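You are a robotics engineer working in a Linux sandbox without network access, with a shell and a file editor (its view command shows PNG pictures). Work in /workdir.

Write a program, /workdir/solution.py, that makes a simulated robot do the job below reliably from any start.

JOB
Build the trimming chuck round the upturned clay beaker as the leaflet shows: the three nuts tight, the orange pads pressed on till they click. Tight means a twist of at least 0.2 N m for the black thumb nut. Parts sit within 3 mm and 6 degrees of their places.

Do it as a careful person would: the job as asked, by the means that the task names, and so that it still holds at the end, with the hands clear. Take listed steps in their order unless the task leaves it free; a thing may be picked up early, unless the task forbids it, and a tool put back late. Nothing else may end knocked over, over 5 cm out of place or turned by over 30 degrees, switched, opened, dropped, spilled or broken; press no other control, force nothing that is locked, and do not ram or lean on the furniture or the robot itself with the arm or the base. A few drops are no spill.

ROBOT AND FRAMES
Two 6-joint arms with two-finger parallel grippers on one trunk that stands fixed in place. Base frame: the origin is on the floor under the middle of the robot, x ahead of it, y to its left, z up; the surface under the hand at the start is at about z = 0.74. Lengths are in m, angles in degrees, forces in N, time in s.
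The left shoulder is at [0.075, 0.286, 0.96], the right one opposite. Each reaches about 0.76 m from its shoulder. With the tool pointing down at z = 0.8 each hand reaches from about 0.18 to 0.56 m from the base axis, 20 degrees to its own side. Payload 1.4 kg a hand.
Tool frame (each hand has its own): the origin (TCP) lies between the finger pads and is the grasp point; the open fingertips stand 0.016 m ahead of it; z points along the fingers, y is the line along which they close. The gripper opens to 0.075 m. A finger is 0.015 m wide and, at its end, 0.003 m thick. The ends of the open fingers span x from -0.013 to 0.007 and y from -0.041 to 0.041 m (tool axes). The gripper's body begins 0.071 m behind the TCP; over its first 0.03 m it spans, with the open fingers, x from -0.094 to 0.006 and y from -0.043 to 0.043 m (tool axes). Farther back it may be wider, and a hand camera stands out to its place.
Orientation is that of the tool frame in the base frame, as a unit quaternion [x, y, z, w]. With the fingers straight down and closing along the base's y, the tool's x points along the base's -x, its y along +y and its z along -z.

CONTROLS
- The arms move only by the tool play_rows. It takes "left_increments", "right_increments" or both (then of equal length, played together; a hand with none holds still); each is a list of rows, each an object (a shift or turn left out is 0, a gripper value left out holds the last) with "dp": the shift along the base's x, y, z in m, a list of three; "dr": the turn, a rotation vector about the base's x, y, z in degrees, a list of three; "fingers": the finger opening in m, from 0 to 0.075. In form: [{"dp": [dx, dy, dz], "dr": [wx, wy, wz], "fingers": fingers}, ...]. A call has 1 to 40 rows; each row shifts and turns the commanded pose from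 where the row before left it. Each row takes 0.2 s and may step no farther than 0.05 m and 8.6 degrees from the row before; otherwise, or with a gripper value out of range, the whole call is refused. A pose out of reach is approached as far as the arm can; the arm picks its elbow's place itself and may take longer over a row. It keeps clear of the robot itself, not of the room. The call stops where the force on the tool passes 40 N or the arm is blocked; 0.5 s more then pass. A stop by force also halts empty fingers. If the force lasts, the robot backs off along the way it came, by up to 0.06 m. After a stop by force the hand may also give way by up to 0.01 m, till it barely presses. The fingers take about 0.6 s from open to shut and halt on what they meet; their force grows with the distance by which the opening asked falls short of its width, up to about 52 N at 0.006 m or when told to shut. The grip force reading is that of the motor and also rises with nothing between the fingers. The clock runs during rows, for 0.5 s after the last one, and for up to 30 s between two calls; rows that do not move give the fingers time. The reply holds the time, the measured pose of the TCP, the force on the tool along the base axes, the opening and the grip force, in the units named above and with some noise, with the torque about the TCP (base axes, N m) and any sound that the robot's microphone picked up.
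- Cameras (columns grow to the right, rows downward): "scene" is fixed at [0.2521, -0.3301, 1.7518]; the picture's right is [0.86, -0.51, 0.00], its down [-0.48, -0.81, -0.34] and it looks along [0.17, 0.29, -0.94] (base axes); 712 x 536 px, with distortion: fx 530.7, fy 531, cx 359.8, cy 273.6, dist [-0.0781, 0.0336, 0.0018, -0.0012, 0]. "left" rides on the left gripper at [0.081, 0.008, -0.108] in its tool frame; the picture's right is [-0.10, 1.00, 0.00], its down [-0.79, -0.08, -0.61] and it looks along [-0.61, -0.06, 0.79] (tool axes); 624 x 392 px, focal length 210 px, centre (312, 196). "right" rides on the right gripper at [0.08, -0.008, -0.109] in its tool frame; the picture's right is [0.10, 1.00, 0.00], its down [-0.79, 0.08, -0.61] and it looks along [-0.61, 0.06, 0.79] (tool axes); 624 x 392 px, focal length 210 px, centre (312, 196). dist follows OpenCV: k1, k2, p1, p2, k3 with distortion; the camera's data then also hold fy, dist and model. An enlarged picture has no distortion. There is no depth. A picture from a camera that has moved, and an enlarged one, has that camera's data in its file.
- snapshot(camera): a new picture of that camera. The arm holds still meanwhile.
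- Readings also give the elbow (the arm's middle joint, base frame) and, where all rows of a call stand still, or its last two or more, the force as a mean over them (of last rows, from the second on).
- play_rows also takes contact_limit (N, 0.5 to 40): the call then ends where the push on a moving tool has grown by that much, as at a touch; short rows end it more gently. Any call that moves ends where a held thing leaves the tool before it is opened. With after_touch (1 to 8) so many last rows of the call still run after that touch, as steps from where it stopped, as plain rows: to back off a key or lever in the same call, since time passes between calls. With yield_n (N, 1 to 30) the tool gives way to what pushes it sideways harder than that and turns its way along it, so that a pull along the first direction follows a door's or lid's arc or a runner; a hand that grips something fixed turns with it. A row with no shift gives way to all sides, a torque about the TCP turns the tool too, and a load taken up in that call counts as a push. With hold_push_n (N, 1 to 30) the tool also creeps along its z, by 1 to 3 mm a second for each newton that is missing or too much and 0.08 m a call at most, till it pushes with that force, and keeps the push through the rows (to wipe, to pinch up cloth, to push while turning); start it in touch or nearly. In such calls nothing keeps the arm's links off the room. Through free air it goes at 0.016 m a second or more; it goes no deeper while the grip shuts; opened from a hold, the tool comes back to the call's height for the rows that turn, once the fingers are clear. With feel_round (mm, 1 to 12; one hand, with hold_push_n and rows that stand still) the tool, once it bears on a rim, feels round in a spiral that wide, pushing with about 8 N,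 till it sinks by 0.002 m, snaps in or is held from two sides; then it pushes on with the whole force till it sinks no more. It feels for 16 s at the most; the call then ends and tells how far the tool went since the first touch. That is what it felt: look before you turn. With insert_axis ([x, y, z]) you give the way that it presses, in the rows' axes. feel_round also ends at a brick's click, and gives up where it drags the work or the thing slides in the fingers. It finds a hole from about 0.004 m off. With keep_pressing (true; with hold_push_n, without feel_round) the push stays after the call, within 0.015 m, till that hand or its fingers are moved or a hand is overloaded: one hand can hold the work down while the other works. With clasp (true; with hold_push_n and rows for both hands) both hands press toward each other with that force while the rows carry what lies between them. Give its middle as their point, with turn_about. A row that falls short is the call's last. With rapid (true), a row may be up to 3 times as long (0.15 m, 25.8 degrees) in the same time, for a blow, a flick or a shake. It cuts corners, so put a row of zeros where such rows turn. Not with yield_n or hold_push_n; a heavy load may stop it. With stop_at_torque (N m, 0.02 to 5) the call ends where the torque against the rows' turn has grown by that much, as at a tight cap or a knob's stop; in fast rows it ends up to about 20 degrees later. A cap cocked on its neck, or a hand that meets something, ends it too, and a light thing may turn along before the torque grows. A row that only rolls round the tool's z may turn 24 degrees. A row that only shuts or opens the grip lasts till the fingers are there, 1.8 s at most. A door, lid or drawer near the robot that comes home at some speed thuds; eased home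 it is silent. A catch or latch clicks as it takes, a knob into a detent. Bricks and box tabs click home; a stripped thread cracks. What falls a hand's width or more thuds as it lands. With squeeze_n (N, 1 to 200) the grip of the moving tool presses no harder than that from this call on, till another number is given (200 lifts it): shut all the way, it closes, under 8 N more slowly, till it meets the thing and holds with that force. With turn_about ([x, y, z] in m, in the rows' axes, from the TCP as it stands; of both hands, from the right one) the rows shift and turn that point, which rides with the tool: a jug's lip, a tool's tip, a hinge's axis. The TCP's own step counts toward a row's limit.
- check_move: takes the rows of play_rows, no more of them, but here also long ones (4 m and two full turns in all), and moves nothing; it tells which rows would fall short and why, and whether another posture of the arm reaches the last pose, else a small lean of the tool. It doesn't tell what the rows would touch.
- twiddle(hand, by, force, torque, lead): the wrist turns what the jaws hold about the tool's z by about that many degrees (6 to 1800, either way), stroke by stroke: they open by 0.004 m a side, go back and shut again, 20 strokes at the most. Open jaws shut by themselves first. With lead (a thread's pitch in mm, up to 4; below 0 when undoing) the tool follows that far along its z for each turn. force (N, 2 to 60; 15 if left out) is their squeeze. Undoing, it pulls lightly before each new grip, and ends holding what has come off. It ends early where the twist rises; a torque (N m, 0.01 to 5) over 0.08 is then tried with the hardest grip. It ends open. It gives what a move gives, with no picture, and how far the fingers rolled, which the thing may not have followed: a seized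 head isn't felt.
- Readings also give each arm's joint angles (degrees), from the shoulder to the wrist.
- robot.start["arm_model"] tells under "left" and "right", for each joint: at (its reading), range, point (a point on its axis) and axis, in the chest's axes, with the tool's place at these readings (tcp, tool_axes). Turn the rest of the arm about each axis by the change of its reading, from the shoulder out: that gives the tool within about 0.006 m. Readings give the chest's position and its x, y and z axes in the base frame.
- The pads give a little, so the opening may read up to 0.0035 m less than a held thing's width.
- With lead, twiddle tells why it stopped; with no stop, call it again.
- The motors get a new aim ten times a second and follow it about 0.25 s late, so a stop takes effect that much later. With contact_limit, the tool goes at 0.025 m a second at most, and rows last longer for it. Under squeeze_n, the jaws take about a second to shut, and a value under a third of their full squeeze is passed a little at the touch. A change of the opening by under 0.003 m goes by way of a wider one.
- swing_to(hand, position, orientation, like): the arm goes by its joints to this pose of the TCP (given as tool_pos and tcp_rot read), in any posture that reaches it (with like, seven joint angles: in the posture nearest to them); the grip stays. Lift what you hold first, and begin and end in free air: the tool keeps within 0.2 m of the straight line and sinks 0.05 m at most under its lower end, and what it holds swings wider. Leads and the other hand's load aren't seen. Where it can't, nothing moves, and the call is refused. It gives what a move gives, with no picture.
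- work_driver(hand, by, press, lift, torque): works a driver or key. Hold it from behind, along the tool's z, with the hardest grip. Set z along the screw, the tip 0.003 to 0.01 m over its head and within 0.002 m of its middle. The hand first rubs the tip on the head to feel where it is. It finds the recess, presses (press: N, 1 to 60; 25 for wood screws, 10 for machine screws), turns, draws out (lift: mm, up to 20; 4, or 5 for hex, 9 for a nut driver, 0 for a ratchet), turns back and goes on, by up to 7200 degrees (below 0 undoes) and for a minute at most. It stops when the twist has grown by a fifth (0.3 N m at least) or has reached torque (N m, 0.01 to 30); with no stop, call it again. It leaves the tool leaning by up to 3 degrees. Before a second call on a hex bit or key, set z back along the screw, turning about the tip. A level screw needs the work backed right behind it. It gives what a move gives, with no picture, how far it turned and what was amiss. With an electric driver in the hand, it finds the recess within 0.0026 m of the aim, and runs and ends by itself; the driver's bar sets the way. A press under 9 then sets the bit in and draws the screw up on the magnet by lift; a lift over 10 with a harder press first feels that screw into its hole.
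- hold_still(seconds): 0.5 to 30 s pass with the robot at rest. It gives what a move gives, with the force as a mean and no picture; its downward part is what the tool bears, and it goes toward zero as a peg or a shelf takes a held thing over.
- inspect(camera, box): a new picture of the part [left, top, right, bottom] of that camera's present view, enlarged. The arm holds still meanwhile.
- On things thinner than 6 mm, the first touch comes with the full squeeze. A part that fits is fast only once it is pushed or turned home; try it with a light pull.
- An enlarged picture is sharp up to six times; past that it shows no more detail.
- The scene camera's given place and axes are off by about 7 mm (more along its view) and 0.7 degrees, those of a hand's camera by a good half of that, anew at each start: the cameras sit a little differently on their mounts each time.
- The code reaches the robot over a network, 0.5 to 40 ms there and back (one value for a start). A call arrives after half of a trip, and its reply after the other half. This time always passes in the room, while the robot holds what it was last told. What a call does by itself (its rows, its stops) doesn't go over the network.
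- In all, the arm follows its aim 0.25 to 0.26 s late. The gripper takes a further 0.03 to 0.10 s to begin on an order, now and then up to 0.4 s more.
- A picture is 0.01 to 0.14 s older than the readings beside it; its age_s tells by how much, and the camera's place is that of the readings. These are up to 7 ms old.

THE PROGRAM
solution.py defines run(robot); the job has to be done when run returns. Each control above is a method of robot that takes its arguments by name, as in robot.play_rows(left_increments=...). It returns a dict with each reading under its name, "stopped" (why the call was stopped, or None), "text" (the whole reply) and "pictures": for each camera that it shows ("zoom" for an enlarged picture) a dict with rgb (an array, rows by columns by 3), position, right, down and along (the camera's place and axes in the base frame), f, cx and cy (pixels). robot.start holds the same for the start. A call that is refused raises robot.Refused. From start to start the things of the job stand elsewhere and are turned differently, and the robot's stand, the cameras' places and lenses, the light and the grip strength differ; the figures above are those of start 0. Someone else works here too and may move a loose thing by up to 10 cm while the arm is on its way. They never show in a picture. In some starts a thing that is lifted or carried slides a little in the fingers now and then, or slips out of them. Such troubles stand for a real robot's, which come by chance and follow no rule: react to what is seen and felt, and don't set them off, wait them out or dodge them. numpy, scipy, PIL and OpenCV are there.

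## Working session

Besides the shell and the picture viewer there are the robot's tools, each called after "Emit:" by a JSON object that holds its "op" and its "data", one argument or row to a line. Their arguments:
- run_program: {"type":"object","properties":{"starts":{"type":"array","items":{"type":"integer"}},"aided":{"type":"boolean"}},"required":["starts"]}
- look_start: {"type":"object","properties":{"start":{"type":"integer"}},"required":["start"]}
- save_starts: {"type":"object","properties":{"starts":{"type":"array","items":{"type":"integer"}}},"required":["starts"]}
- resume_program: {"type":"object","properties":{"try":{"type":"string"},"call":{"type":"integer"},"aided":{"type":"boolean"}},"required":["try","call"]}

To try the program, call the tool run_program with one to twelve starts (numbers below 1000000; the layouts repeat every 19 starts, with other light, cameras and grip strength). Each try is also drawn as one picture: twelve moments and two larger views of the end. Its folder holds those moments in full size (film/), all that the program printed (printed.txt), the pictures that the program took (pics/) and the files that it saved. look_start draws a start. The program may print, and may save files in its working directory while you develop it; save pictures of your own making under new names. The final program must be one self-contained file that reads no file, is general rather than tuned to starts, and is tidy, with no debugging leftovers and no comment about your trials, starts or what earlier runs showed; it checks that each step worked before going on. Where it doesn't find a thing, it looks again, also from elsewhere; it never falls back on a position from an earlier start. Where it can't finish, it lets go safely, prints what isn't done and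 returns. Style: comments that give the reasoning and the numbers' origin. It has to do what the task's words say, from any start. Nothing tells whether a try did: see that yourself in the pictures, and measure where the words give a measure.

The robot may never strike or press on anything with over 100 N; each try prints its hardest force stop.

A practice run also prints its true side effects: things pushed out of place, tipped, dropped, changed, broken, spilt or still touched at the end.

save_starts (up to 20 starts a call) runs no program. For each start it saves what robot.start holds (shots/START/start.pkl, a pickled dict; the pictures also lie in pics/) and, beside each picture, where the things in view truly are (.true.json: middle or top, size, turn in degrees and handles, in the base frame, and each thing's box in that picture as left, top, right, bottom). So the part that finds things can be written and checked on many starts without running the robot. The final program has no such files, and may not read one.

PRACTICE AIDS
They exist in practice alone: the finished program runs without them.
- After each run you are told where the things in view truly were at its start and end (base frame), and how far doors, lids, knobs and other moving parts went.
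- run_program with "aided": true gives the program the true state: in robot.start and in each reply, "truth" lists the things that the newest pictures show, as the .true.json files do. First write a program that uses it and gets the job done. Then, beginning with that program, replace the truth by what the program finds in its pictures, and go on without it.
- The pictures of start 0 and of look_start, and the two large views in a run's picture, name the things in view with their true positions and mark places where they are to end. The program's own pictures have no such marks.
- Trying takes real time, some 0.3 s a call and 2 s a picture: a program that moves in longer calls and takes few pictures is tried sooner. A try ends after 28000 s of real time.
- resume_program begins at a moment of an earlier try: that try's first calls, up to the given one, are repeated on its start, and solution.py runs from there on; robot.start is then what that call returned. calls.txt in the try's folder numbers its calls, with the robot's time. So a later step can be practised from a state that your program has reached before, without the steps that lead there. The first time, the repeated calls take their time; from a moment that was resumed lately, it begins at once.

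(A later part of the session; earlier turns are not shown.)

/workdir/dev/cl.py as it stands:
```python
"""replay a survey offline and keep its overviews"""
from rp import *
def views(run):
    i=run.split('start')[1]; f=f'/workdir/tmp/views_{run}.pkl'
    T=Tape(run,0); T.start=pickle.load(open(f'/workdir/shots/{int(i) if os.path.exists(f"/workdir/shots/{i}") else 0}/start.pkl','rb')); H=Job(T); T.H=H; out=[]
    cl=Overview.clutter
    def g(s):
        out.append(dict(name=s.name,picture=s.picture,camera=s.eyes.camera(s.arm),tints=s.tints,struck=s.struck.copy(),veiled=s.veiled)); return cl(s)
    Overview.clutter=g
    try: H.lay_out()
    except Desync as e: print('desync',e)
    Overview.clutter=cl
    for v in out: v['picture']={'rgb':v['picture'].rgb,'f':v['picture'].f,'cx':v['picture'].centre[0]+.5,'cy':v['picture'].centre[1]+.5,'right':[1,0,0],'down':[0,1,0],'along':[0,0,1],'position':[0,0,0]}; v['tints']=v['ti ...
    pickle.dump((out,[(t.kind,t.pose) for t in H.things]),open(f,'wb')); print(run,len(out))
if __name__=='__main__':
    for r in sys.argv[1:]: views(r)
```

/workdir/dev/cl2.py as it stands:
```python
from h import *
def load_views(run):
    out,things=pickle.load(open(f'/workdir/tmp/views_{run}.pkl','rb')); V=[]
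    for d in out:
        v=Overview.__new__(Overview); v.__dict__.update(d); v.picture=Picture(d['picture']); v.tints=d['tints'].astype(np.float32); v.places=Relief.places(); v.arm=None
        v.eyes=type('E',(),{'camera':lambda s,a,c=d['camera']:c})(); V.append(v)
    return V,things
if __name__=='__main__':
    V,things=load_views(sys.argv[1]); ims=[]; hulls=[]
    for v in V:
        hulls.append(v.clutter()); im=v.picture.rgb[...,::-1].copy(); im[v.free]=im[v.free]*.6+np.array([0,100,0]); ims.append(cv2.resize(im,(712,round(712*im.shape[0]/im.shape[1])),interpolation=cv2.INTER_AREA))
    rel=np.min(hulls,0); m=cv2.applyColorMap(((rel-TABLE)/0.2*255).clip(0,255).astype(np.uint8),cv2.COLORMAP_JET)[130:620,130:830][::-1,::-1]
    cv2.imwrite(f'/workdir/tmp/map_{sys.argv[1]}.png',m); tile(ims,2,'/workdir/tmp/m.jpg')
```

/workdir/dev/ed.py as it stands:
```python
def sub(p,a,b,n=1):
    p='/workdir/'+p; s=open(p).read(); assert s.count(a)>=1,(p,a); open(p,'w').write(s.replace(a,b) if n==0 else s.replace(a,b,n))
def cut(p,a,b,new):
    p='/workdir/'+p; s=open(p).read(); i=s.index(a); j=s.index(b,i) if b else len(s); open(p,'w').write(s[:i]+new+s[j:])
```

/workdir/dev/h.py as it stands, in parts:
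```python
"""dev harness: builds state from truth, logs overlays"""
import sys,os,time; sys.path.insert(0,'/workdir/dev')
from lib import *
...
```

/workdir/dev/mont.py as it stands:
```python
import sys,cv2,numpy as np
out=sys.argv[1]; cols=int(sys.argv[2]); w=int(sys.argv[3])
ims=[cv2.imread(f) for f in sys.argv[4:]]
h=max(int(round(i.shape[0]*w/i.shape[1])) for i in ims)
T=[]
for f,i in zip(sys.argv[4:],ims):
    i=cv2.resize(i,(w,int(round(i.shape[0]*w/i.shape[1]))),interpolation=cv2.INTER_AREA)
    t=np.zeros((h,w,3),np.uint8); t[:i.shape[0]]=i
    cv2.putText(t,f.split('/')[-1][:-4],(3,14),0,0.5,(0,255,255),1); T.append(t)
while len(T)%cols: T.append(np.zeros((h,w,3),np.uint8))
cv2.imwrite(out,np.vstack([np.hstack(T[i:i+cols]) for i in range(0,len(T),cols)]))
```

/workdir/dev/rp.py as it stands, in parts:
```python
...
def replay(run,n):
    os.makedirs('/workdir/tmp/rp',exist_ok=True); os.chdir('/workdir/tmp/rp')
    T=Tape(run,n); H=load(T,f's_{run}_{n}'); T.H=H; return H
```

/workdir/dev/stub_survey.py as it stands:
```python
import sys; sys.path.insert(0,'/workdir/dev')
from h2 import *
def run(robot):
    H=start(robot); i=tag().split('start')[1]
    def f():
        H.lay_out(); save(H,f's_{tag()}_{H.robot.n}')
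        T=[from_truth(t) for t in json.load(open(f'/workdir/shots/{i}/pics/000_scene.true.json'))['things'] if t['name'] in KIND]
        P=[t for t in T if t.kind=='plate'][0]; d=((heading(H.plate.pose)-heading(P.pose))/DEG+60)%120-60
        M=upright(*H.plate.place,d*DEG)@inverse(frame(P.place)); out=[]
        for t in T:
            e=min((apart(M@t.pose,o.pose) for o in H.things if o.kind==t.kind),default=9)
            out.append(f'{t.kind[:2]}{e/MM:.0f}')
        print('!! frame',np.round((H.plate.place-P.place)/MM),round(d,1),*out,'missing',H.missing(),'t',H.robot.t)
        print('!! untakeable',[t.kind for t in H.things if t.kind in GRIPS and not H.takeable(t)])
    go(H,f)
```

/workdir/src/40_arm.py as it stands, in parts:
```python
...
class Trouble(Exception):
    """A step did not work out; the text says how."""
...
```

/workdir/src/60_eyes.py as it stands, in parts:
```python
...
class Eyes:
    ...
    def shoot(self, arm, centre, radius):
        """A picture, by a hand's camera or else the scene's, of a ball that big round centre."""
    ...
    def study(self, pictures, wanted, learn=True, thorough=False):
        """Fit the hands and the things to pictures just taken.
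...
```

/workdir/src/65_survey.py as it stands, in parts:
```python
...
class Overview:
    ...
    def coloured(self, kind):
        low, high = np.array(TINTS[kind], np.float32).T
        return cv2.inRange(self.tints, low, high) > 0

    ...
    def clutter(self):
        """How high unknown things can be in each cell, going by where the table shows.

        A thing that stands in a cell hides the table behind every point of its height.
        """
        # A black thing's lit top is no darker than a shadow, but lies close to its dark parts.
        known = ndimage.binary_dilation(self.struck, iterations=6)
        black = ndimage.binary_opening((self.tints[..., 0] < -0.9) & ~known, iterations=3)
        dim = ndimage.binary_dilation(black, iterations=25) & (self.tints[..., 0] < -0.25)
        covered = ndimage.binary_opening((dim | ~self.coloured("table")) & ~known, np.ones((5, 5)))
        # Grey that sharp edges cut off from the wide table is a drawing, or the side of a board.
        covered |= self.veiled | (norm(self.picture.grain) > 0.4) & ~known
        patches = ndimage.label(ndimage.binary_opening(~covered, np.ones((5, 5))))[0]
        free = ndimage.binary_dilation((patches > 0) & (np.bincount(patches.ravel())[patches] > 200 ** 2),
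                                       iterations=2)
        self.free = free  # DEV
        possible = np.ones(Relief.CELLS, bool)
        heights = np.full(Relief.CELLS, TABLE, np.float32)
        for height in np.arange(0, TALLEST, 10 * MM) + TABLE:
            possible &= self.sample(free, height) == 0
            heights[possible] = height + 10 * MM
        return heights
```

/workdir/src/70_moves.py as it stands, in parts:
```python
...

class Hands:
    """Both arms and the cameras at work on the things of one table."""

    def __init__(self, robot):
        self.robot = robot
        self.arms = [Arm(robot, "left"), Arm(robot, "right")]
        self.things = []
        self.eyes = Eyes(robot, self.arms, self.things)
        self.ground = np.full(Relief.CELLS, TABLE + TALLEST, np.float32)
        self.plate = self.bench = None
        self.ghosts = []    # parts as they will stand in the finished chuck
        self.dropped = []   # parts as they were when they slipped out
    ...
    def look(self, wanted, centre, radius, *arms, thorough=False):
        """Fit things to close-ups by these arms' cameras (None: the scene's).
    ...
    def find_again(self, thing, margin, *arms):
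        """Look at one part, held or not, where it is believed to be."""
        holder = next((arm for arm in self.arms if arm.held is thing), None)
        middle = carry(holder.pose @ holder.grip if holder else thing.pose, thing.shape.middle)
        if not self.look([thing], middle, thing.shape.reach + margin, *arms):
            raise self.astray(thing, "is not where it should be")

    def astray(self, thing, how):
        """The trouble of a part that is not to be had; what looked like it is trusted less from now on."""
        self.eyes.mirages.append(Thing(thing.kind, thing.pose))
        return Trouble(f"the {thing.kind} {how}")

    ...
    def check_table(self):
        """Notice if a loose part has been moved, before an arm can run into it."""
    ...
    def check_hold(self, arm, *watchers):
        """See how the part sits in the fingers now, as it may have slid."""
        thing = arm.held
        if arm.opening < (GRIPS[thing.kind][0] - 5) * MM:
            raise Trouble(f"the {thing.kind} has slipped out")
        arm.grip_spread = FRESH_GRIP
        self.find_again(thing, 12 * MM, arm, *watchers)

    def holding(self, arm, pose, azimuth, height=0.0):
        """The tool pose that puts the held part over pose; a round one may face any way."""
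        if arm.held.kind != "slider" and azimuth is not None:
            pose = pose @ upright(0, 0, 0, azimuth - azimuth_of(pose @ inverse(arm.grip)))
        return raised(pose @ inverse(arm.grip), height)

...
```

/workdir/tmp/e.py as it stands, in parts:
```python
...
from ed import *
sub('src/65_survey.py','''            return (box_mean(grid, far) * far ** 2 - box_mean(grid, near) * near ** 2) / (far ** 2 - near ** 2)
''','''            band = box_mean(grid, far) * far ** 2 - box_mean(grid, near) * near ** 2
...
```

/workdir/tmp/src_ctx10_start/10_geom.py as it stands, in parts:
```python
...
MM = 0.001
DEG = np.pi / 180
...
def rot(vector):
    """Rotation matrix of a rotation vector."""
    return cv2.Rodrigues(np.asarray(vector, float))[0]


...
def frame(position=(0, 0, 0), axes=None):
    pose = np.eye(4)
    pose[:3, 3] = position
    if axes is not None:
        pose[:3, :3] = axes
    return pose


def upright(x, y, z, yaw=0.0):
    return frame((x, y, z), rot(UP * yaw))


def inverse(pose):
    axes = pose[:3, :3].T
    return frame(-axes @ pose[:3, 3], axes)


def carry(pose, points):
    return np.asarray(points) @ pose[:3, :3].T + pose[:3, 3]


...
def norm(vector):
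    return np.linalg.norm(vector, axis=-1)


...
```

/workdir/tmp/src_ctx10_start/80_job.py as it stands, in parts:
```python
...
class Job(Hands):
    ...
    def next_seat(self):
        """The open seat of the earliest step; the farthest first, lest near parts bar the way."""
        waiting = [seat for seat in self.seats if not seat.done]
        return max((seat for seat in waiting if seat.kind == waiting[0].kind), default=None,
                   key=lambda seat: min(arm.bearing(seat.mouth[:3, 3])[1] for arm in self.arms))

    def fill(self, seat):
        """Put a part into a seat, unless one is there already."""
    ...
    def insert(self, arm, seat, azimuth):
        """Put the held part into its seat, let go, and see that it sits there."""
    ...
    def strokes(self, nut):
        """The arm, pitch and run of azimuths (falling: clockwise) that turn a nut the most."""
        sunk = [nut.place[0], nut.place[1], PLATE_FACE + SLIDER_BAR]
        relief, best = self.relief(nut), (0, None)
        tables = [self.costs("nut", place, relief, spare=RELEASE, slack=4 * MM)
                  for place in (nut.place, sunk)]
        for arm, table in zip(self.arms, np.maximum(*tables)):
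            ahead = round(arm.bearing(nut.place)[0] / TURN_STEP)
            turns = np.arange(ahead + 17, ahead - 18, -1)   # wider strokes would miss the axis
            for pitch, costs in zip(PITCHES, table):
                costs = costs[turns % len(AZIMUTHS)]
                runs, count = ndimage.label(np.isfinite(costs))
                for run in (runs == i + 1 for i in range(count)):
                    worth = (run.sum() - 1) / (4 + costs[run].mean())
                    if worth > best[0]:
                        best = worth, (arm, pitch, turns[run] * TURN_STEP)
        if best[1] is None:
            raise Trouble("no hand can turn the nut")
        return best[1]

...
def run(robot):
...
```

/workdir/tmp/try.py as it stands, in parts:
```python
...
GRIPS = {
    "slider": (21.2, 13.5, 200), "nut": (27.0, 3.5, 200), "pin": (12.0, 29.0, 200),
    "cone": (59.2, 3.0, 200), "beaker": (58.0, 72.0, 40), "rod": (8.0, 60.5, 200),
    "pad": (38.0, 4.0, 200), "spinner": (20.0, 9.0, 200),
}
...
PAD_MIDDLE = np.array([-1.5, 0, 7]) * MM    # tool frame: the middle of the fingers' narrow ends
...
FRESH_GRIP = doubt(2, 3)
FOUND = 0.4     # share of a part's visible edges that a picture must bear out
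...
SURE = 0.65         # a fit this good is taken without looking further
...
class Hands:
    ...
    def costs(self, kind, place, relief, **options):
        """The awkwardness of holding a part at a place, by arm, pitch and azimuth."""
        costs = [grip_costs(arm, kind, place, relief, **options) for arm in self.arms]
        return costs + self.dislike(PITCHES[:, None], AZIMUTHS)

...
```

View /workdir/tmp/m.jpg

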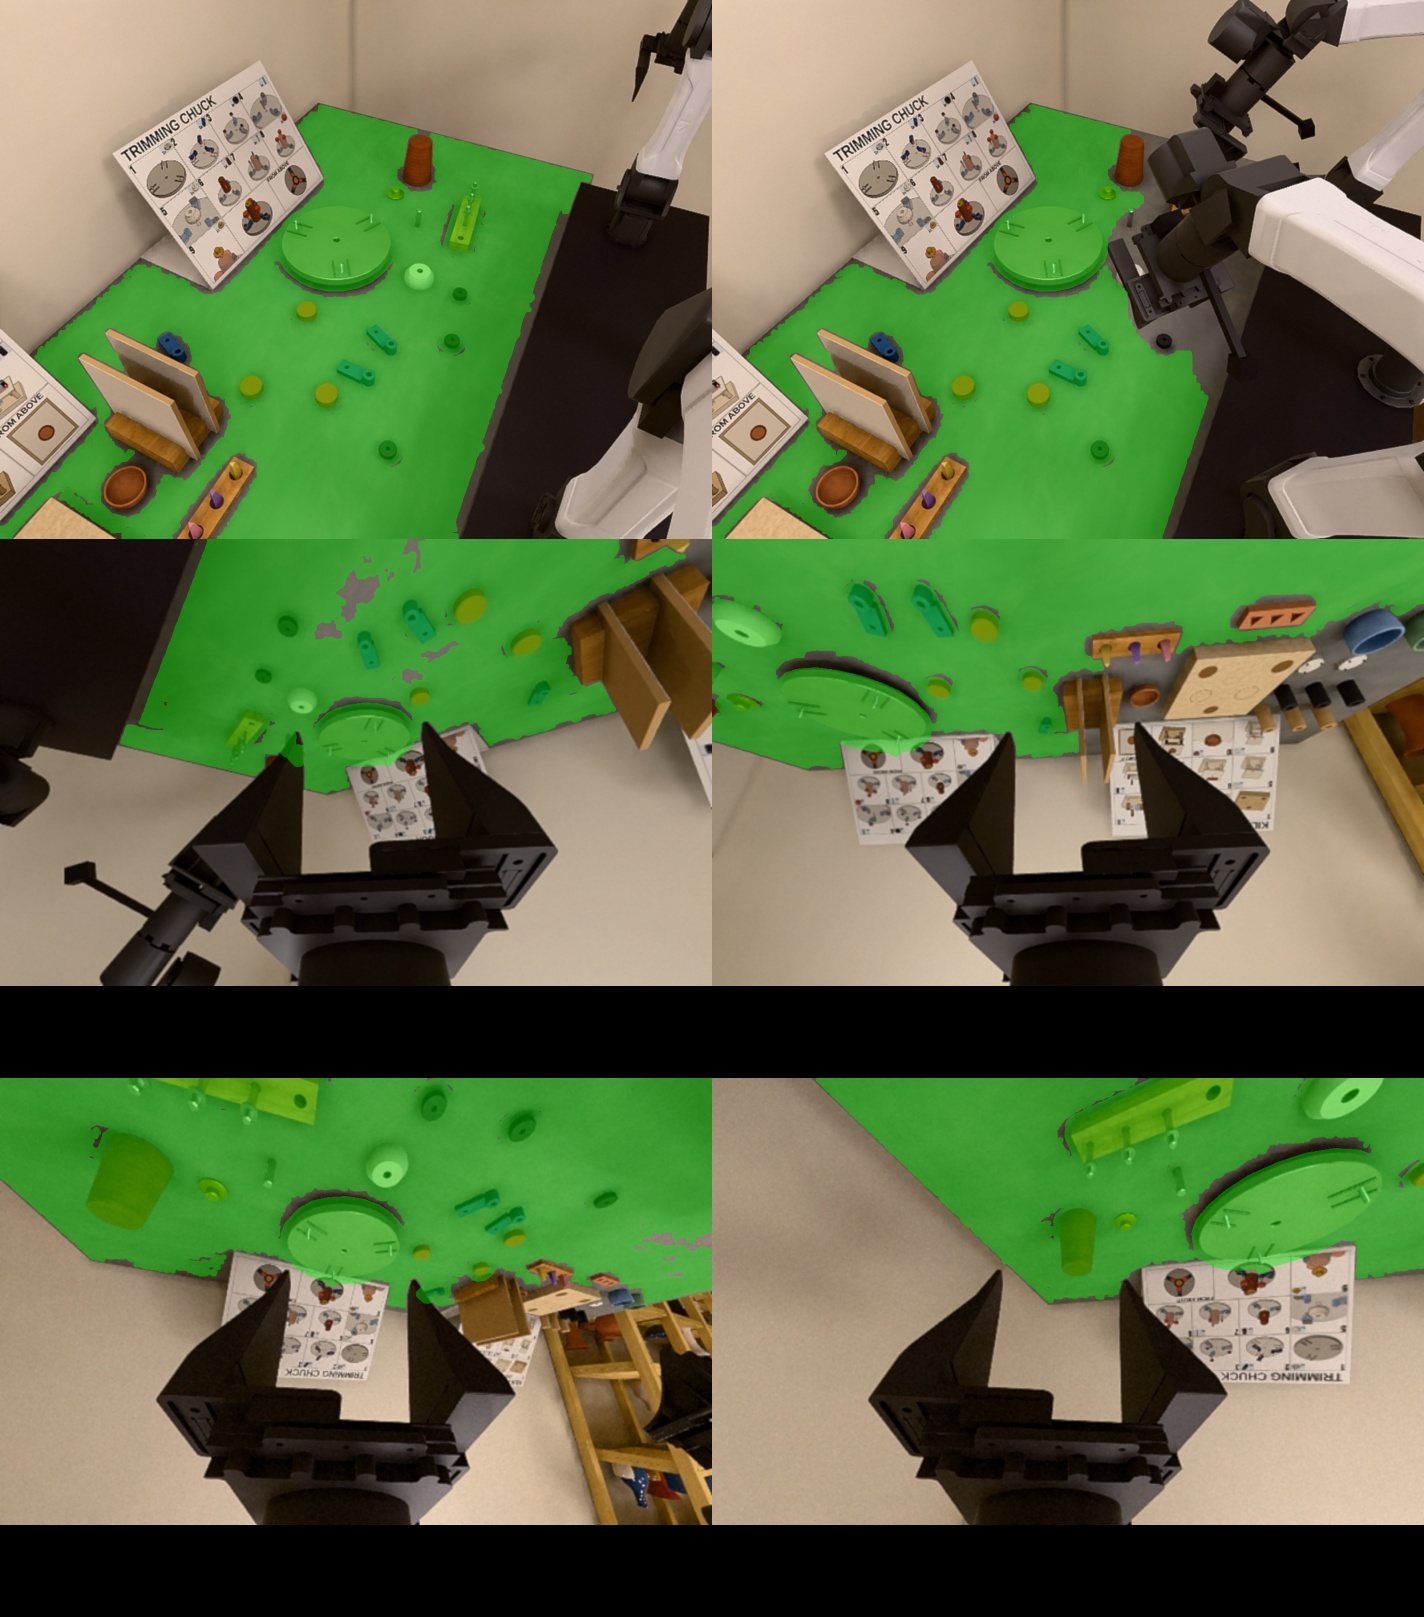

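```bash
cd /workdir; python - <<'E'
import sys; sys.path.insert(0,'dev')
from ed import *
cut('src/65_survey.py','        covered = ndimage.binary_opening((dim','        self.free = free','''        free = ~ndimage.binary_opening((dim | ~self.coloured("table")) & ~known, np.ones((5, 5))) & ~self.veiled
        # Grey that sharp edges cut off from the wide table is a drawing, or the side of a board.
        smooth = free & (known | (norm(self.picture.grain) < 0.4))
        patches = ndimage.label(ndimage.binary_opening(smooth, np.ones((5, 5))))[0]
        wide = (patches > 0) & (np.bincount(patches.ravel())[patches] > 200 ** 2)
        free &= ndimage.binary_dilation(wide, iterations=8)
''')
E
cd dev; for s in 135 166 168 50; do python cl2.py 047_start$s; done; cp ../tmp/m.jpg ../tmp/m2.jpg; cd ..;  python dev/mont.py tmp/m.jpg 2 700 tmp/map_047_start*.png
```

```text
(no output)
```

View /workdir/tmp/m.jpg

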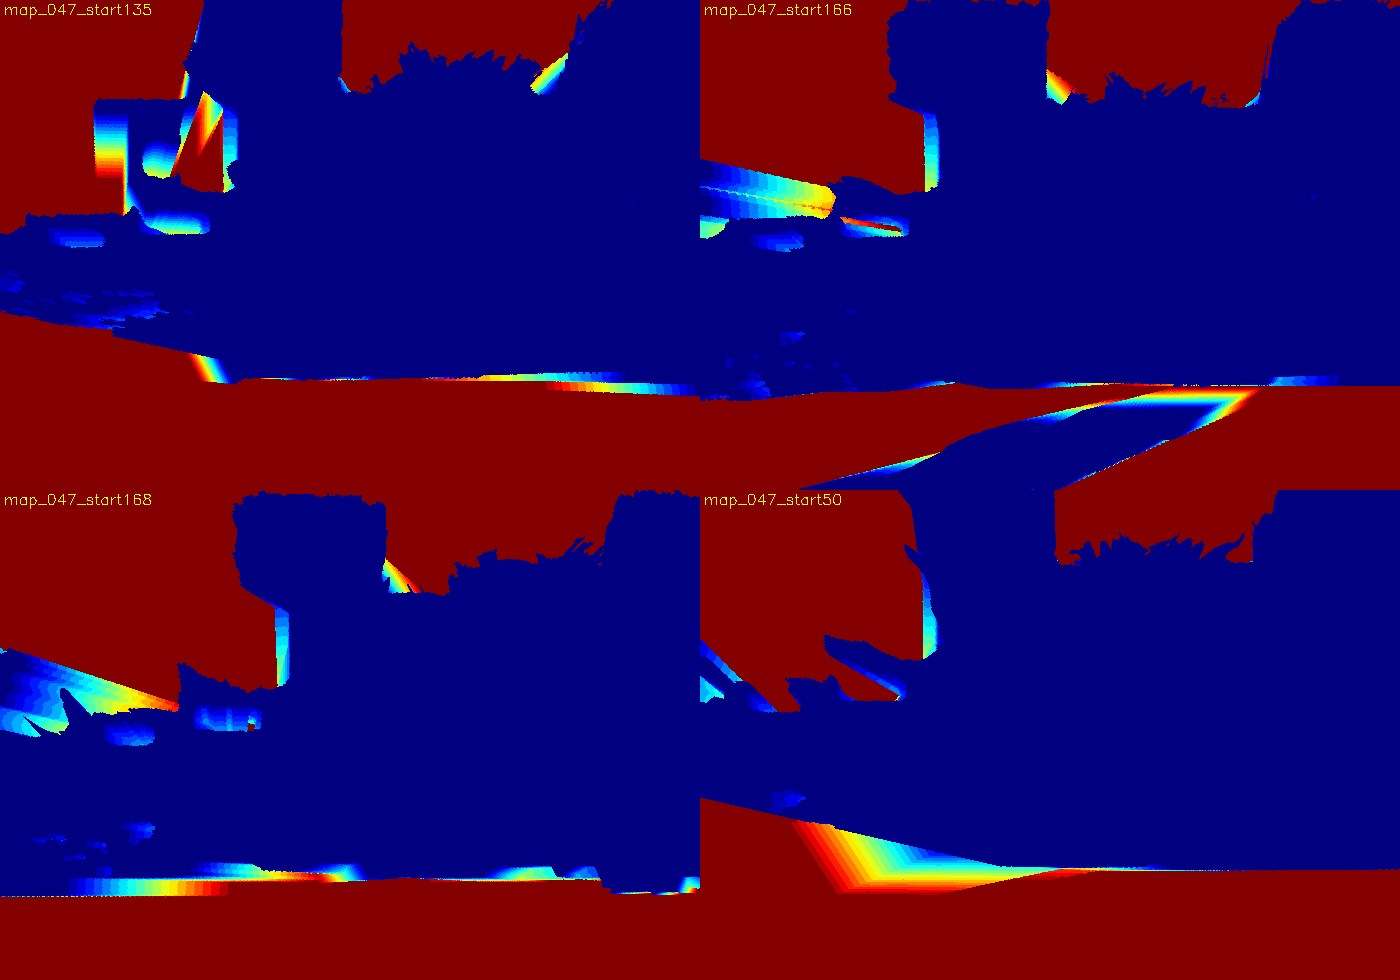

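View /workdir/tmp/m2.jpg

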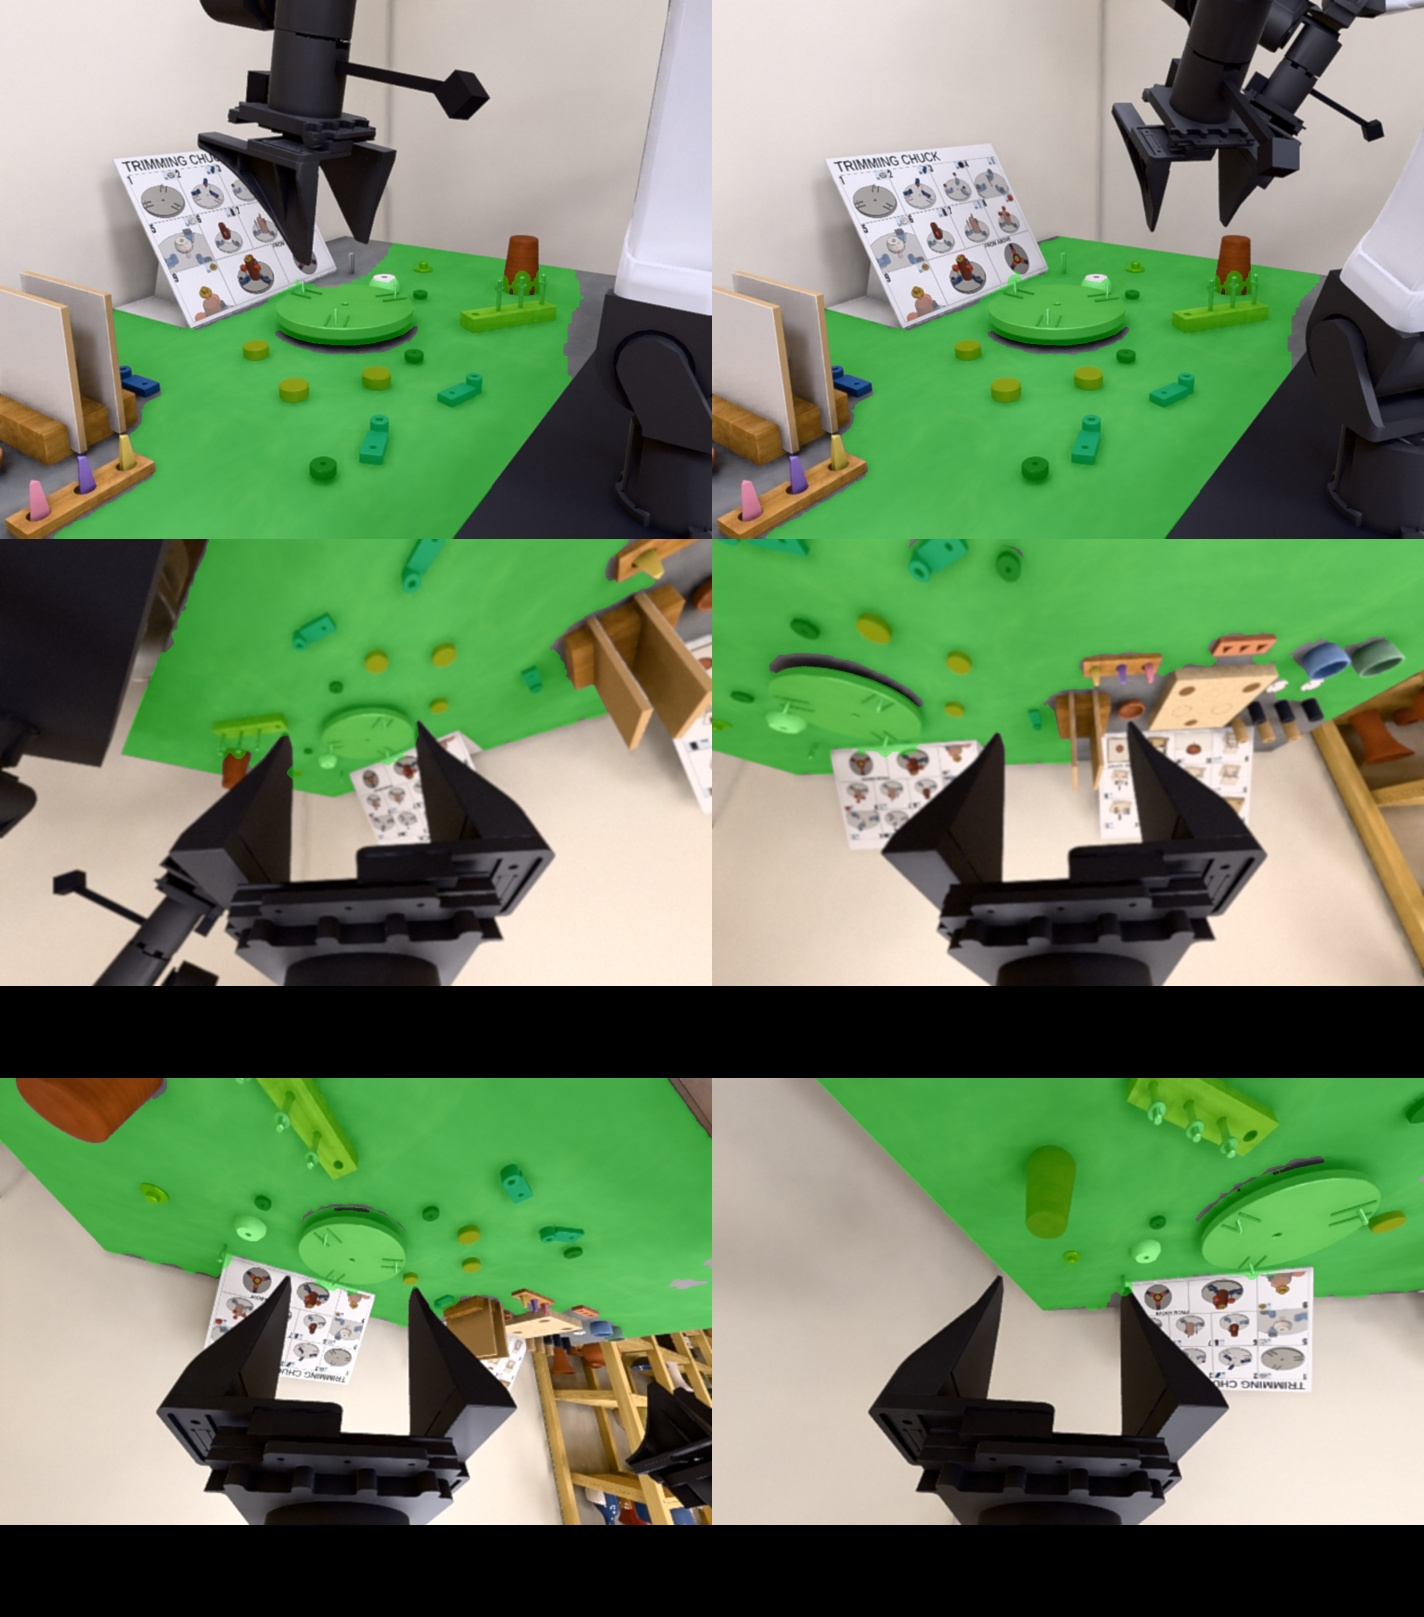

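```bash
cd /workdir; cat dev/ctx.sh; for s in 51 45 48; do echo "--- $s"; grep -n -B5 '^!!' runs/037_start$s/log.txt | grep -v 'find\[' | cut -c1-170 | head -48; done
```

```text
grep -v -E "^SAVED|^MISSING" /workdir/runs/$1/log.txt | grep -m${3:-3} -B${2:-6} "^!!" | sed -E 's/ +/ /g' | cut -c1-165
--- 51
70-plan slider 2.9 right 27 130 -25  (0, 0) [0.28 0.1  0.74] [ 0.56 -0.07  0.78]
71-[162] look {'slider': 0.94} rd[ 0.51  1.29 -1.32  0.16 -0.41  0.  ] sliderd[-1.22 -3.4   0.02 -0.    0.02  0.39]
72-[164] look {'slider': 0.91} rd[-0.07 -0.1   0.05 -0.25 -0.21  0.  ] sliderd[ 0.22 -0.21 -0.    0.02  0.02 -0.35]
73-[166] look {'slider': 0.91} rd[-0.08 -0.03  0.19 -0.08 -0.18  0.01] sliderd[ 0.27  0.03 -0.02  0.01  0.03 -0.24]
74-[170] look {'slider': 0.31} rd[0. 0. 0. 0. 0. 0.] sliderd[0. 0. 0. 0. 0. 0.]
75:!! slider 2: the slider is not where it should be
--- 45
16-MISSING {} cal [array([-0.14, -2.38,  4.99]), array([-4.23, -0.92,  0.27])]
17-push pad [ 0.68 -0.03  0.74] 4.7 160 60 [-28.19  10.26   0.  ]
18-plan slider 6.16 left 12 -45 -30  (0, 0) [0.47 0.02 0.74] [0.38 0.05 0.74]
19-[127] look {'slider': 0.03} ld[0. 0. 0. 0. 0. 0.] sliderd[0. 0. 0. 0. 0. 0.]
20:!! clearing the way: the slider is not where it should be
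--
39-[224] look {'slider': 0.81} ld[ 0.72  1.47  0.61 -0.93 -0.11  0.15] sliderd[ 0.61 -0.17 -0.    0.04 -0.   -0.06]
40-[226] look {'slider': 0.79} ld[ 0.1  -0.1   0.05 -0.07 -0.03 -0.01] sliderd[-0.08  0.25 -0.    0.01  0.    0.28]
41-[230] look {'slider': 0.84} ld[0. 0. 0. 0. 0. 0.] sliderd[ 0.09 -0.28 24.16  0.94 -0.45  0.  ]
42-[232] look {'slider': 0.8} ld[0. 0. 0. 0. 0. 0.] sliderd[289.39 -98.45  74.95 -25.09 -85.92  -8.41]
43-[233] look {'pad': 0.4} ld[0. 0. 0. 0. 0. 0.] padd[0. 0. 0. 0. 0. 0.]
44:!! clearing the way: the pad is not where it should be
--
526-   at [1.4 0.6] 0.2 lag [1.1 0.3 1.2]
527-[1312] look {'spinner': 0.85} ld[ 0.03 -0.02 -0.05  0.   -0.    0.  ] rd[ 0.25 -0.63  0.36 -0.03 -0.05 -0.04] spinnerd[-0.38 -0.21 -0.02 -0.03  0.22 -0.17]
528-   at [1.1 0.6] 0.1 lag [0.7 0.1 0.7]
529-[1317] look {'spinner': 0.89} ld[ 0.03 -0.   -0.03  0.   -0.01  0.01] rd[-0.64  1.32 -0.37  0.05  0.07  0.06] spinnerd[ 0.15 -0.31 -0.03  0.04  0.11 -0.03]
530-   final spinner [2.  0.5] 0.1
531:!! spinner: the spinner does not sit right
--- 48
13:!! lost left 0.881 0.932 [11.5 10.6 -1. ]
--
350-[752] look {'rod': 1.0} ld[ 0.5   0.43 -0.71 -0.13  0.25  0.05] rd[ 0.08 -0.26  0.06 -0.01 -0.01  0.  ] rodd[  1.13   0.42 -13.01   0.15  -0.91   0.12]
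351-   at [ 0.6 20.8] 0.3 lag [-0.3 -0.3  0.4]
352-   lowered -0.7 [-0.3  0.1  2.8]
353-[762] look {'rod': None} ld[ 0.4   0.34  0.6  -0.05  0.04  0.03] rd[ 0.01 -0.08 -0.    0.01  0.01  0.01] rodd[0. 0. 0. 0. 0. 0.]
354-[764] look {'rod': None} ld[ 0.03  0.14 -0.1  -0.04 -0.01 -0.01] rd[ 0.01 -0.11  0.05  0.   -0.    0.  ] rodd[0. 0. 0. 0. 0. 0.]
355:!! rod 1: the rod is not where it should be
--
389-[852] look {'rod': 1.0} ld[ 0.    0.07  0.   -0.02  0.01 -0.  ] rd[-0.   -0.09  0.03  0.    0.01  0.01] rodd[  0.9   -0.38 -11.5    0.07  -0.46   0.13]
390-   at [ 0.4 20.1] 0.6 lag [-0.6 -0.1 -0.5]
391-   lowered -1.0 [ 0.3 -0.3  2.6]
392-[862] look {'rod': None} ld[ 0.16  0.29  0.73 -0.04  0.08 -0.  ] rd[ 0.04 -0.12 -0.03 -0.01 -0.02 -0.  ] rodd[0. 0. 0. 0. 0. 0.]
393-[864] look {'rod': None} ld[-0.01  0.03 -0.06 -0.    0.01 -0.  ] rd[-0.02 -0.12  0.05 -0.   -0.   -0.  ] rodd[0. 0. 0. 0. 0. 0.]
394:!! rod 1: the rod is not where it should be
```

```bash
cd /workdir; sed -n 510,531p runs/037_start45/log.txt | cut -c1-150; python dev/mont.py tmp/m.jpg 2 700 runs/037_start51/L0170.jpg runs/037_start45/L0233.jpg runs/037_start48/L0764.jpg runs/037_start45/L1317.jpg
```

```text
SAVED s_037_start45_1276 at call 1276
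plan spinner 1.88 right 36 -5 15  (0, 0) [ 0.66 -0.38  0.74] [ 0.5  -0.16  0.88]
[1278] look {'spinner': 0.93} rd[-0.16  0.2   1.68  0.01 -0.27  0.  ] spinnerd[ 2.26 -2.47 -0.04 -0.    0.02  0.02]
[1280] look {'spinner': 0.88} rd[ 0.03 -0.01 -0.59 -0.01  0.06  0.  ] spinnerd[-0.2   0.08  0.05  0.   -0.01 -0.03]
[1282] look {'spinner': 0.81} rd[ 0.02 -0.08  0.36 -0.05  0.16  0.  ] spinnerd[-0.05  0.3  -0.04  0.01 -0.04 -0.07]
[1286] look {'spinner': 0.85} rd[0. 0. 0. 0. 0. 0.] spinnerd[-2.74  1.26 22.72  0.17  0.63  0.18]
[1291] look {'plate': 0.96} ld[-0.22  0.53  1.21  0.18  0.    0.11] rd[-0.39 -0.52  0.5   0.24 -0.04  0.17]
[1293] look {'spinner': 0.91} ld[-0.3   0.2   0.1   0.01 -0.    0.02] rd[-0.25 -0.19 -0.21  0.07 -0.08  0.01] spinnerd[-161.04  217.04  133.8    -0.2 
[1296] look {'spinner': 0.79} ld[ 0.19 -0.3  -0.21  0.   -0.01  0.01] rd[-0.14  0.48  0.01  0.06 -0.1   0.03] spinnerd[  4.39   1.54 -12.39   0.3   -1
   at [0.6 3.1] 0.1 lag [-0.2 -0.2  0.1]
   lowered 0.7 [0.9 0.2 1.2]
[1300] look {'spinner': 0.87} ld[ 0.02 -0.16 -0.11 -0.   -0.02  0.  ] rd[ 0.41  0.51 -0.03 -0.08  0.03 -0.02] spinnerd[ 1.62  0.6  -2.48  0.3  -0.37  
   at [1.1 0.6] 0.4 lag [1.2 0.2 0.9]
[1304] look {'spinner': 0.89} ld[ 0.06 -0.09 -0.08 -0.   -0.01  0.  ] rd[ 0.24  0.55 -0.07 -0.12  0.04 -0.  ] spinnerd[ 0.07 -0.09 -0.07 -0.17  0.43 -
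   at [1.2 0.5] 0.1 lag [ 1.  -0.3  1. ]
[1308] look {'spinner': 0.89} ld[-0.   -0.08 -0.01 -0.01 -0.   -0.01] rd[ 0.17 -0.57 -0.16 -0.08 -0.05 -0.  ] spinnerd[ 0.2  -0.56  0.11  0.01 -0.31  
   at [1.4 0.6] 0.2 lag [1.1 0.3 1.2]
[1312] look {'spinner': 0.85} ld[ 0.03 -0.02 -0.05  0.   -0.    0.  ] rd[ 0.25 -0.63  0.36 -0.03 -0.05 -0.04] spinnerd[-0.38 -0.21 -0.02 -0.03  0.22 -
   at [1.1 0.6] 0.1 lag [0.7 0.1 0.7]
[1317] look {'spinner': 0.89} ld[ 0.03 -0.   -0.03  0.   -0.01  0.01] rd[-0.64  1.32 -0.37  0.05  0.07  0.06] spinnerd[ 0.15 -0.31 -0.03  0.04  0.11 -
   final spinner [2.  0.5] 0.1
!! spinner: the spinner does not sit right
```

View /workdir/tmp/m.jpg

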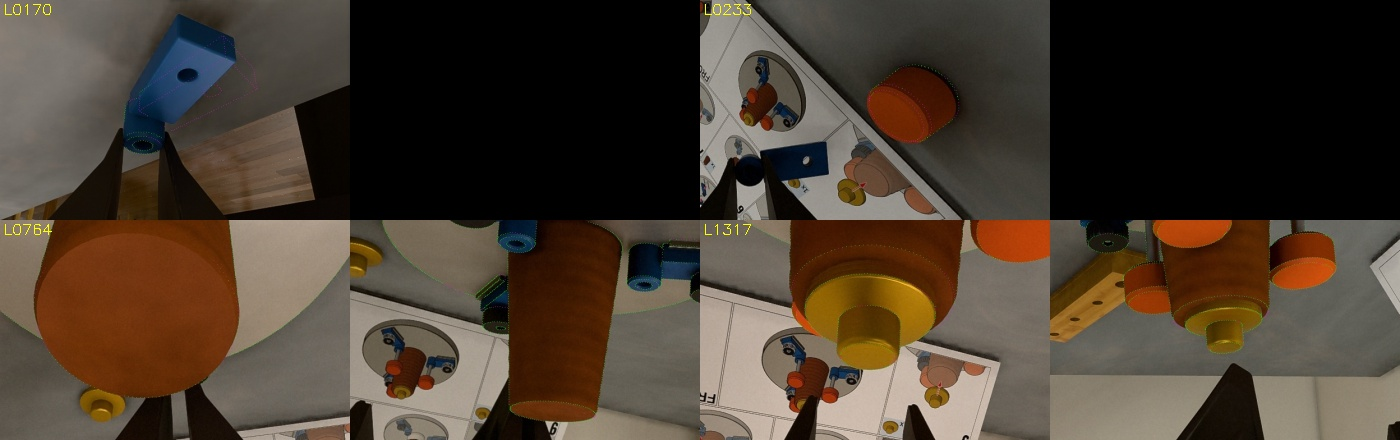

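```bash
cd /workdir; python - <<'E'
import re,glob,collections,numpy as np
S=collections.defaultdict(list)
for f in glob.glob('runs/03[1-7]*/log.txt'):
    for l in open(f):
        m=re.match(r"\[\d+\] look \{'(\w+)': ([\d.]+)\}.*\w+d\[\s*(\S+)\s+(\S+)\s+(\S+)",l)
        if m and m[1]!='plate' and abs(float(m[5]))>15: S[m[1]].append(float(m[2]))
for k,v in S.items(): print(k,len(v),np.round(np.percentile(v,[0,1,5,25,50]),2))
E
grep -n "check_hold\|find_again" src/*.py | cut -c1-120; grep -n "PAD_MIDDLE =" src/*.py
```

```text
pin 58 [0.74 0.74 0.78 0.94 0.97]
rod 140 [0.53 0.74 0.88 0.93 0.96]
slider 199 [0.44 0.52 0.67 0.82 0.86]
nut 109 [0.72 0.72 0.77 0.86 0.9 ]
cone 42 [0.65 0.73 0.85 0.92 0.95]
beaker 45 [0.81 0.81 0.84 0.9  0.92]
pad 112 [0.41 0.78 0.82 0.87 0.91]
spinner 30 [0.79 0.79 0.8  0.83 0.88]
src/70_moves.py:48:    def find_again(self, thing, margin, *arms):
src/70_moves.py:429:        self.find_again(thing, 25 * MM, arm)
src/70_moves.py:431:        self.find_again(thing, 5 * MM, arm)
src/70_moves.py:433:        self.find_again(thing, 5 * MM, arm)
src/70_moves.py:460:        self.check_hold(arm)
src/70_moves.py:462:    def check_hold(self, arm, *watchers):
src/70_moves.py:468:        self.find_again(thing, 12 * MM, arm, *watchers)
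src/70_moves.py:513:        self.check_hold(arm)
src/70_moves.py:521:        self.find_again(thing, 10 * MM, arm)
src/70_moves.py:629:        self.check_hold(arm)
src/70_moves.py:631:            self.find_again(thing, 40 * MM, arm)
src/70_moves.py:633:        self.find_again(thing, 40 * MM, arm)
src/70_moves.py:640:        self.find_again(thing, 35 * MM, arm)
src/80_job.py:160:                self.check_hold(arm, cameras[1])
src/80_job.py:170:                self.check_hold(arm, cameras[1])
src/80_job.py:192:        self.find_again(thing, 10 * MM, *cameras)
src/80_job.py:300:                self.find_again(nut, 15 * MM, arm)
src/80_job.py:315:        self.find_again(nut, 15 * MM, arm)
src/30_parts.py:79:PAD_MIDDLE = np.array([-1.5, 0, 7]) * MM    # tool frame: the middle of the fingers' narrow ends
```

```bash
cd /workdir; python - <<'E'
import sys; sys.path.insert(0,'dev')
from ed import *
cut('src/70_moves.py','    def find_again(self','    def astray(self','''    def find_again(self, thing, margin, *arms):
        """Look at a part where it is believed to be; failing that, once more with every camera."""
        if not any(self.look([thing], thing.middle, thing.shape.reach + margin, *cameras)
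                   for cameras in (arms, (*self.arms, None))):
            raise self.astray(thing, "is not where it should be")

''')
cut('src/70_moves.py','    def check_hold(self','    def holding(self','''    def check_hold(self, arm, *watchers):
        """See how the part sits in the fingers now, as it may have slid or swung.

        Where something hides it from the cameras, the fingers' word for it has to do.
        """
        def share(grip, learn=False):
            arm.grip, arm.grip_spread = grip, FRESH_GRIP
            return self.eyes.study(pictures, [thing], learn)[thing]

        thing, grip = arm.held, arm.grip
        if arm.opening < (GRIPS[thing.kind][0] - 5) * MM:
            raise Trouble(f"the {thing.kind} has slipped out")
        thing.pose = arm.pose @ grip
        pictures = [self.eyes.shoot(camera, thing.middle, thing.shape.reach + 12 * MM)
                    for camera in (arm, *watchers)]
        seen = share(grip, learn=True)
        if seen is None or seen > SURE:
            return
        # It can swing about the line between the pads, spin about its own axis, or slide along that.
        pads, slips = frame(PAD_MIDDLE), [grip]
        for turn in np.array([-24, -12, 12, 24]) * DEG:
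            slips += [pads @ frame((0, 0, 0), rot([0, turn, 0])) @ inverse(pads) @ grip,
                      grip @ upright(0, 0, 0, turn), grip @ frame(UP * turn / DEG * MM / 2)]
        best = max(slips, key=lambda slip: (share(slip) or 0) + 0.1 * (slip is grip))
        print("!! slip", thing.kind, round(seen, 2), [s is best for s in slips].index(True), share(best))  # DEV
        if (share(best, learn=True) or 0) < (FOUND if best is grip else SURE):
            arm.grip = grip
            raise self.astray(thing, "has shifted in the fingers")

''')
E
cat > tmp/t51.py <<'E'
import sys; sys.path.insert(0,'/workdir/dev')
from rp import *
import glob
print([f for f in glob.glob('/workdir/tmp/s_037_start51_*')][:30])
n=max(int(f.split('_')[-1][:-4]) for f in glob.glob('/workdir/tmp/s_037_start51_*') if int(f.split('_')[-1][:-4])<160)
H=replay('037_start51',n)
try:
    H.check_table(); seat=H.next_seat(); H.fill(seat)
except Desync as e: print(e)
E
python tmp/t51.py 2>&1 | tail -12 | cut -c1-170
```

```text
[170] look {'slider': 0.33} rd[0. 0. 0. 0. 0. 0.] sliderd[0. 0. 0. 0. 0. 0.]
[170] look {'slider': 0.22} rd[0. 0. 0. 0. 0. 0.] sliderd[0. 0. 0. 0. 0. 0.]
[170] look {'slider': 0.25} rd[0. 0. 0. 0. 0. 0.] sliderd[0. 0. 0. 0. 0. 0.]
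[170] look {'slider': 0.85} rd[0. 0. 0. 0. 0. 0.] sliderd[0. 0. 0. 0. 0. 0.]
[170] look {'slider': 0.33} rd[0. 0. 0. 0. 0. 0.] sliderd[0. 0. 0. 0. 0. 0.]
[170] look {'slider': 0.23} rd[0. 0. 0. 0. 0. 0.] sliderd[0. 0. 0. 0. 0. 0.]
[170] look {'slider': 0.43} rd[0. 0. 0. 0. 0. 0.] sliderd[0. 0. 0. 0. 0. 0.]
[170] look {'slider': 0.12} rd[0. 0. 0. 0. 0. 0.] sliderd[0. 0. 0. 0. 0. 0.]
[170] look {'slider': 0.85} rd[0. 0. 0. 0. 0. 0.] sliderd[0. 0. 0. 0. 0. 0.]
!! slip slider 0.32 8 0.8485804416403786
[170] look {'slider': 0.85} rd[0. 0. 0. 0. 0. 0.] sliderd[ 1.99 -2.36  2.33 -0.36 -0.62 17.41]
174: wanted inspect
```

```bash
cd /workdir; python - <<'E'
import sys; sys.path.insert(0,'dev')
from ed import *
cut('src/70_moves.py','    def check_hold(self','    def holding(self','''    def check_hold(self, arm, *watchers):
        """See how the part sits in the fingers now, as it may have slid or swung."""
        def share(grip, learn=False):
            arm.grip, arm.grip_spread = grip, FRESH_GRIP
            return self.eyes.study(pictures, [thing], learn)[thing]

        thing, grip = arm.held, arm.grip
        if arm.opening < (GRIPS[thing.kind][0] - 5) * MM:
            raise Trouble(f"the {thing.kind} has slipped out")
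        middle = carry(arm.pose @ grip, thing.shape.middle)
        pictures = [self.eyes.shoot(camera, middle, thing.shape.reach + 12 * MM)
                    for camera in (arm, *watchers)]
        seen = share(grip, learn=True)
        if seen is None:    # it is hidden from the cameras, so the fingers' word has to do
            thing.pose = arm.pose @ grip
        elif seen < SURE:
            slip = max(slipped(grip), key=lambda slip: share(slip) or 0)
            print("!! slip", thing.kind, round(seen, 2), share(slip))  # DEV
            if (share(slip) or 0) > max(SURE, seen + 0.15):
                share(slip, learn=True)     # the plan no longer fits, but it can now be put down well
                raise Trouble(f"the {thing.kind} has shifted in the fingers")
            if share(grip, learn=True) < FOUND:
                raise self.astray(thing, "is not to be seen in the fingers")

''')
sub('src/70_moves.py','''

class Hands:
''','''

def slipped(grip):
    """How a held part may sit once it has swung between the pads, spun about its axis or slid along it."""
    for size in (-2, -1, 1, 2):
        yield frame(PAD_MIDDLE, rot([0, 12 * size * DEG, 0])) @ frame(-PAD_MIDDLE) @ grip
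        yield grip @ upright(0, 0, 0, 12 * size * DEG)
        yield grip @ upright(0, 0, 6 * size * MM, 0)


class Hands:
''')
E
python tmp/t51.py 2>&1 | tail -4 | cut -c1-170; grep -n "def upright" -A3 src/10_geom.py; python dev/build.py tmp/try.py; cp dev/stub_full.py solution.py
```

```text
    ~~~~~~~~~~~~~~~^^^^^
  File "/workdir/src/70_moves.py", line 489, in check_hold
    raise Trouble(f"the {thing.kind} has shifted in the fingers")
lib.Trouble: the slider has shifted in the fingers
40:def upright(x, y, z, yaw=0.0):
41-    return frame((x, y, z), rot(UP * yaw))
42-
43-
tmp/try.py 2720 lines
long 1644 112
undefined []
```

```bash
cd /workdir; sed -n 1644p tmp/try.py; python - <<'E'
import sys; sys.path.insert(0,'dev')
from ed import *
sub('src/65_survey.py','''        free = ~ndimage.binary_opening((dim | ~self.coloured("table")) & ~known, np.ones((5, 5))) & ~self.veiled
''','''        covered = ndimage.binary_opening((dim | ~self.coloured("table")) & ~known, np.ones((5, 5)))
        free = ~covered & ~self.veiled
''')
sub('src/80_job.py','''                    worth = (run.sum() - 1) / (4 + costs[run].mean())
''','''                    failures = sum(move.arm is arm and move.pitch == pitch for move in self.failed)
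                    worth = (run.sum() - 1) / (4 + costs[run].mean()) / (1 + failures)
''')
E
python dev/build.py tmp/try.py; cat solution.py
```

```text
        free = ~ndimage.binary_opening((dim | ~self.coloured("table")) & ~known, np.ones((5, 5))) & ~self.veiled
tmp/try.py 2722 lines
undefined []
import sys; sys.path.insert(0,'/workdir/dev')
from h2 import *
def run(robot):
    whole(start(robot))
```

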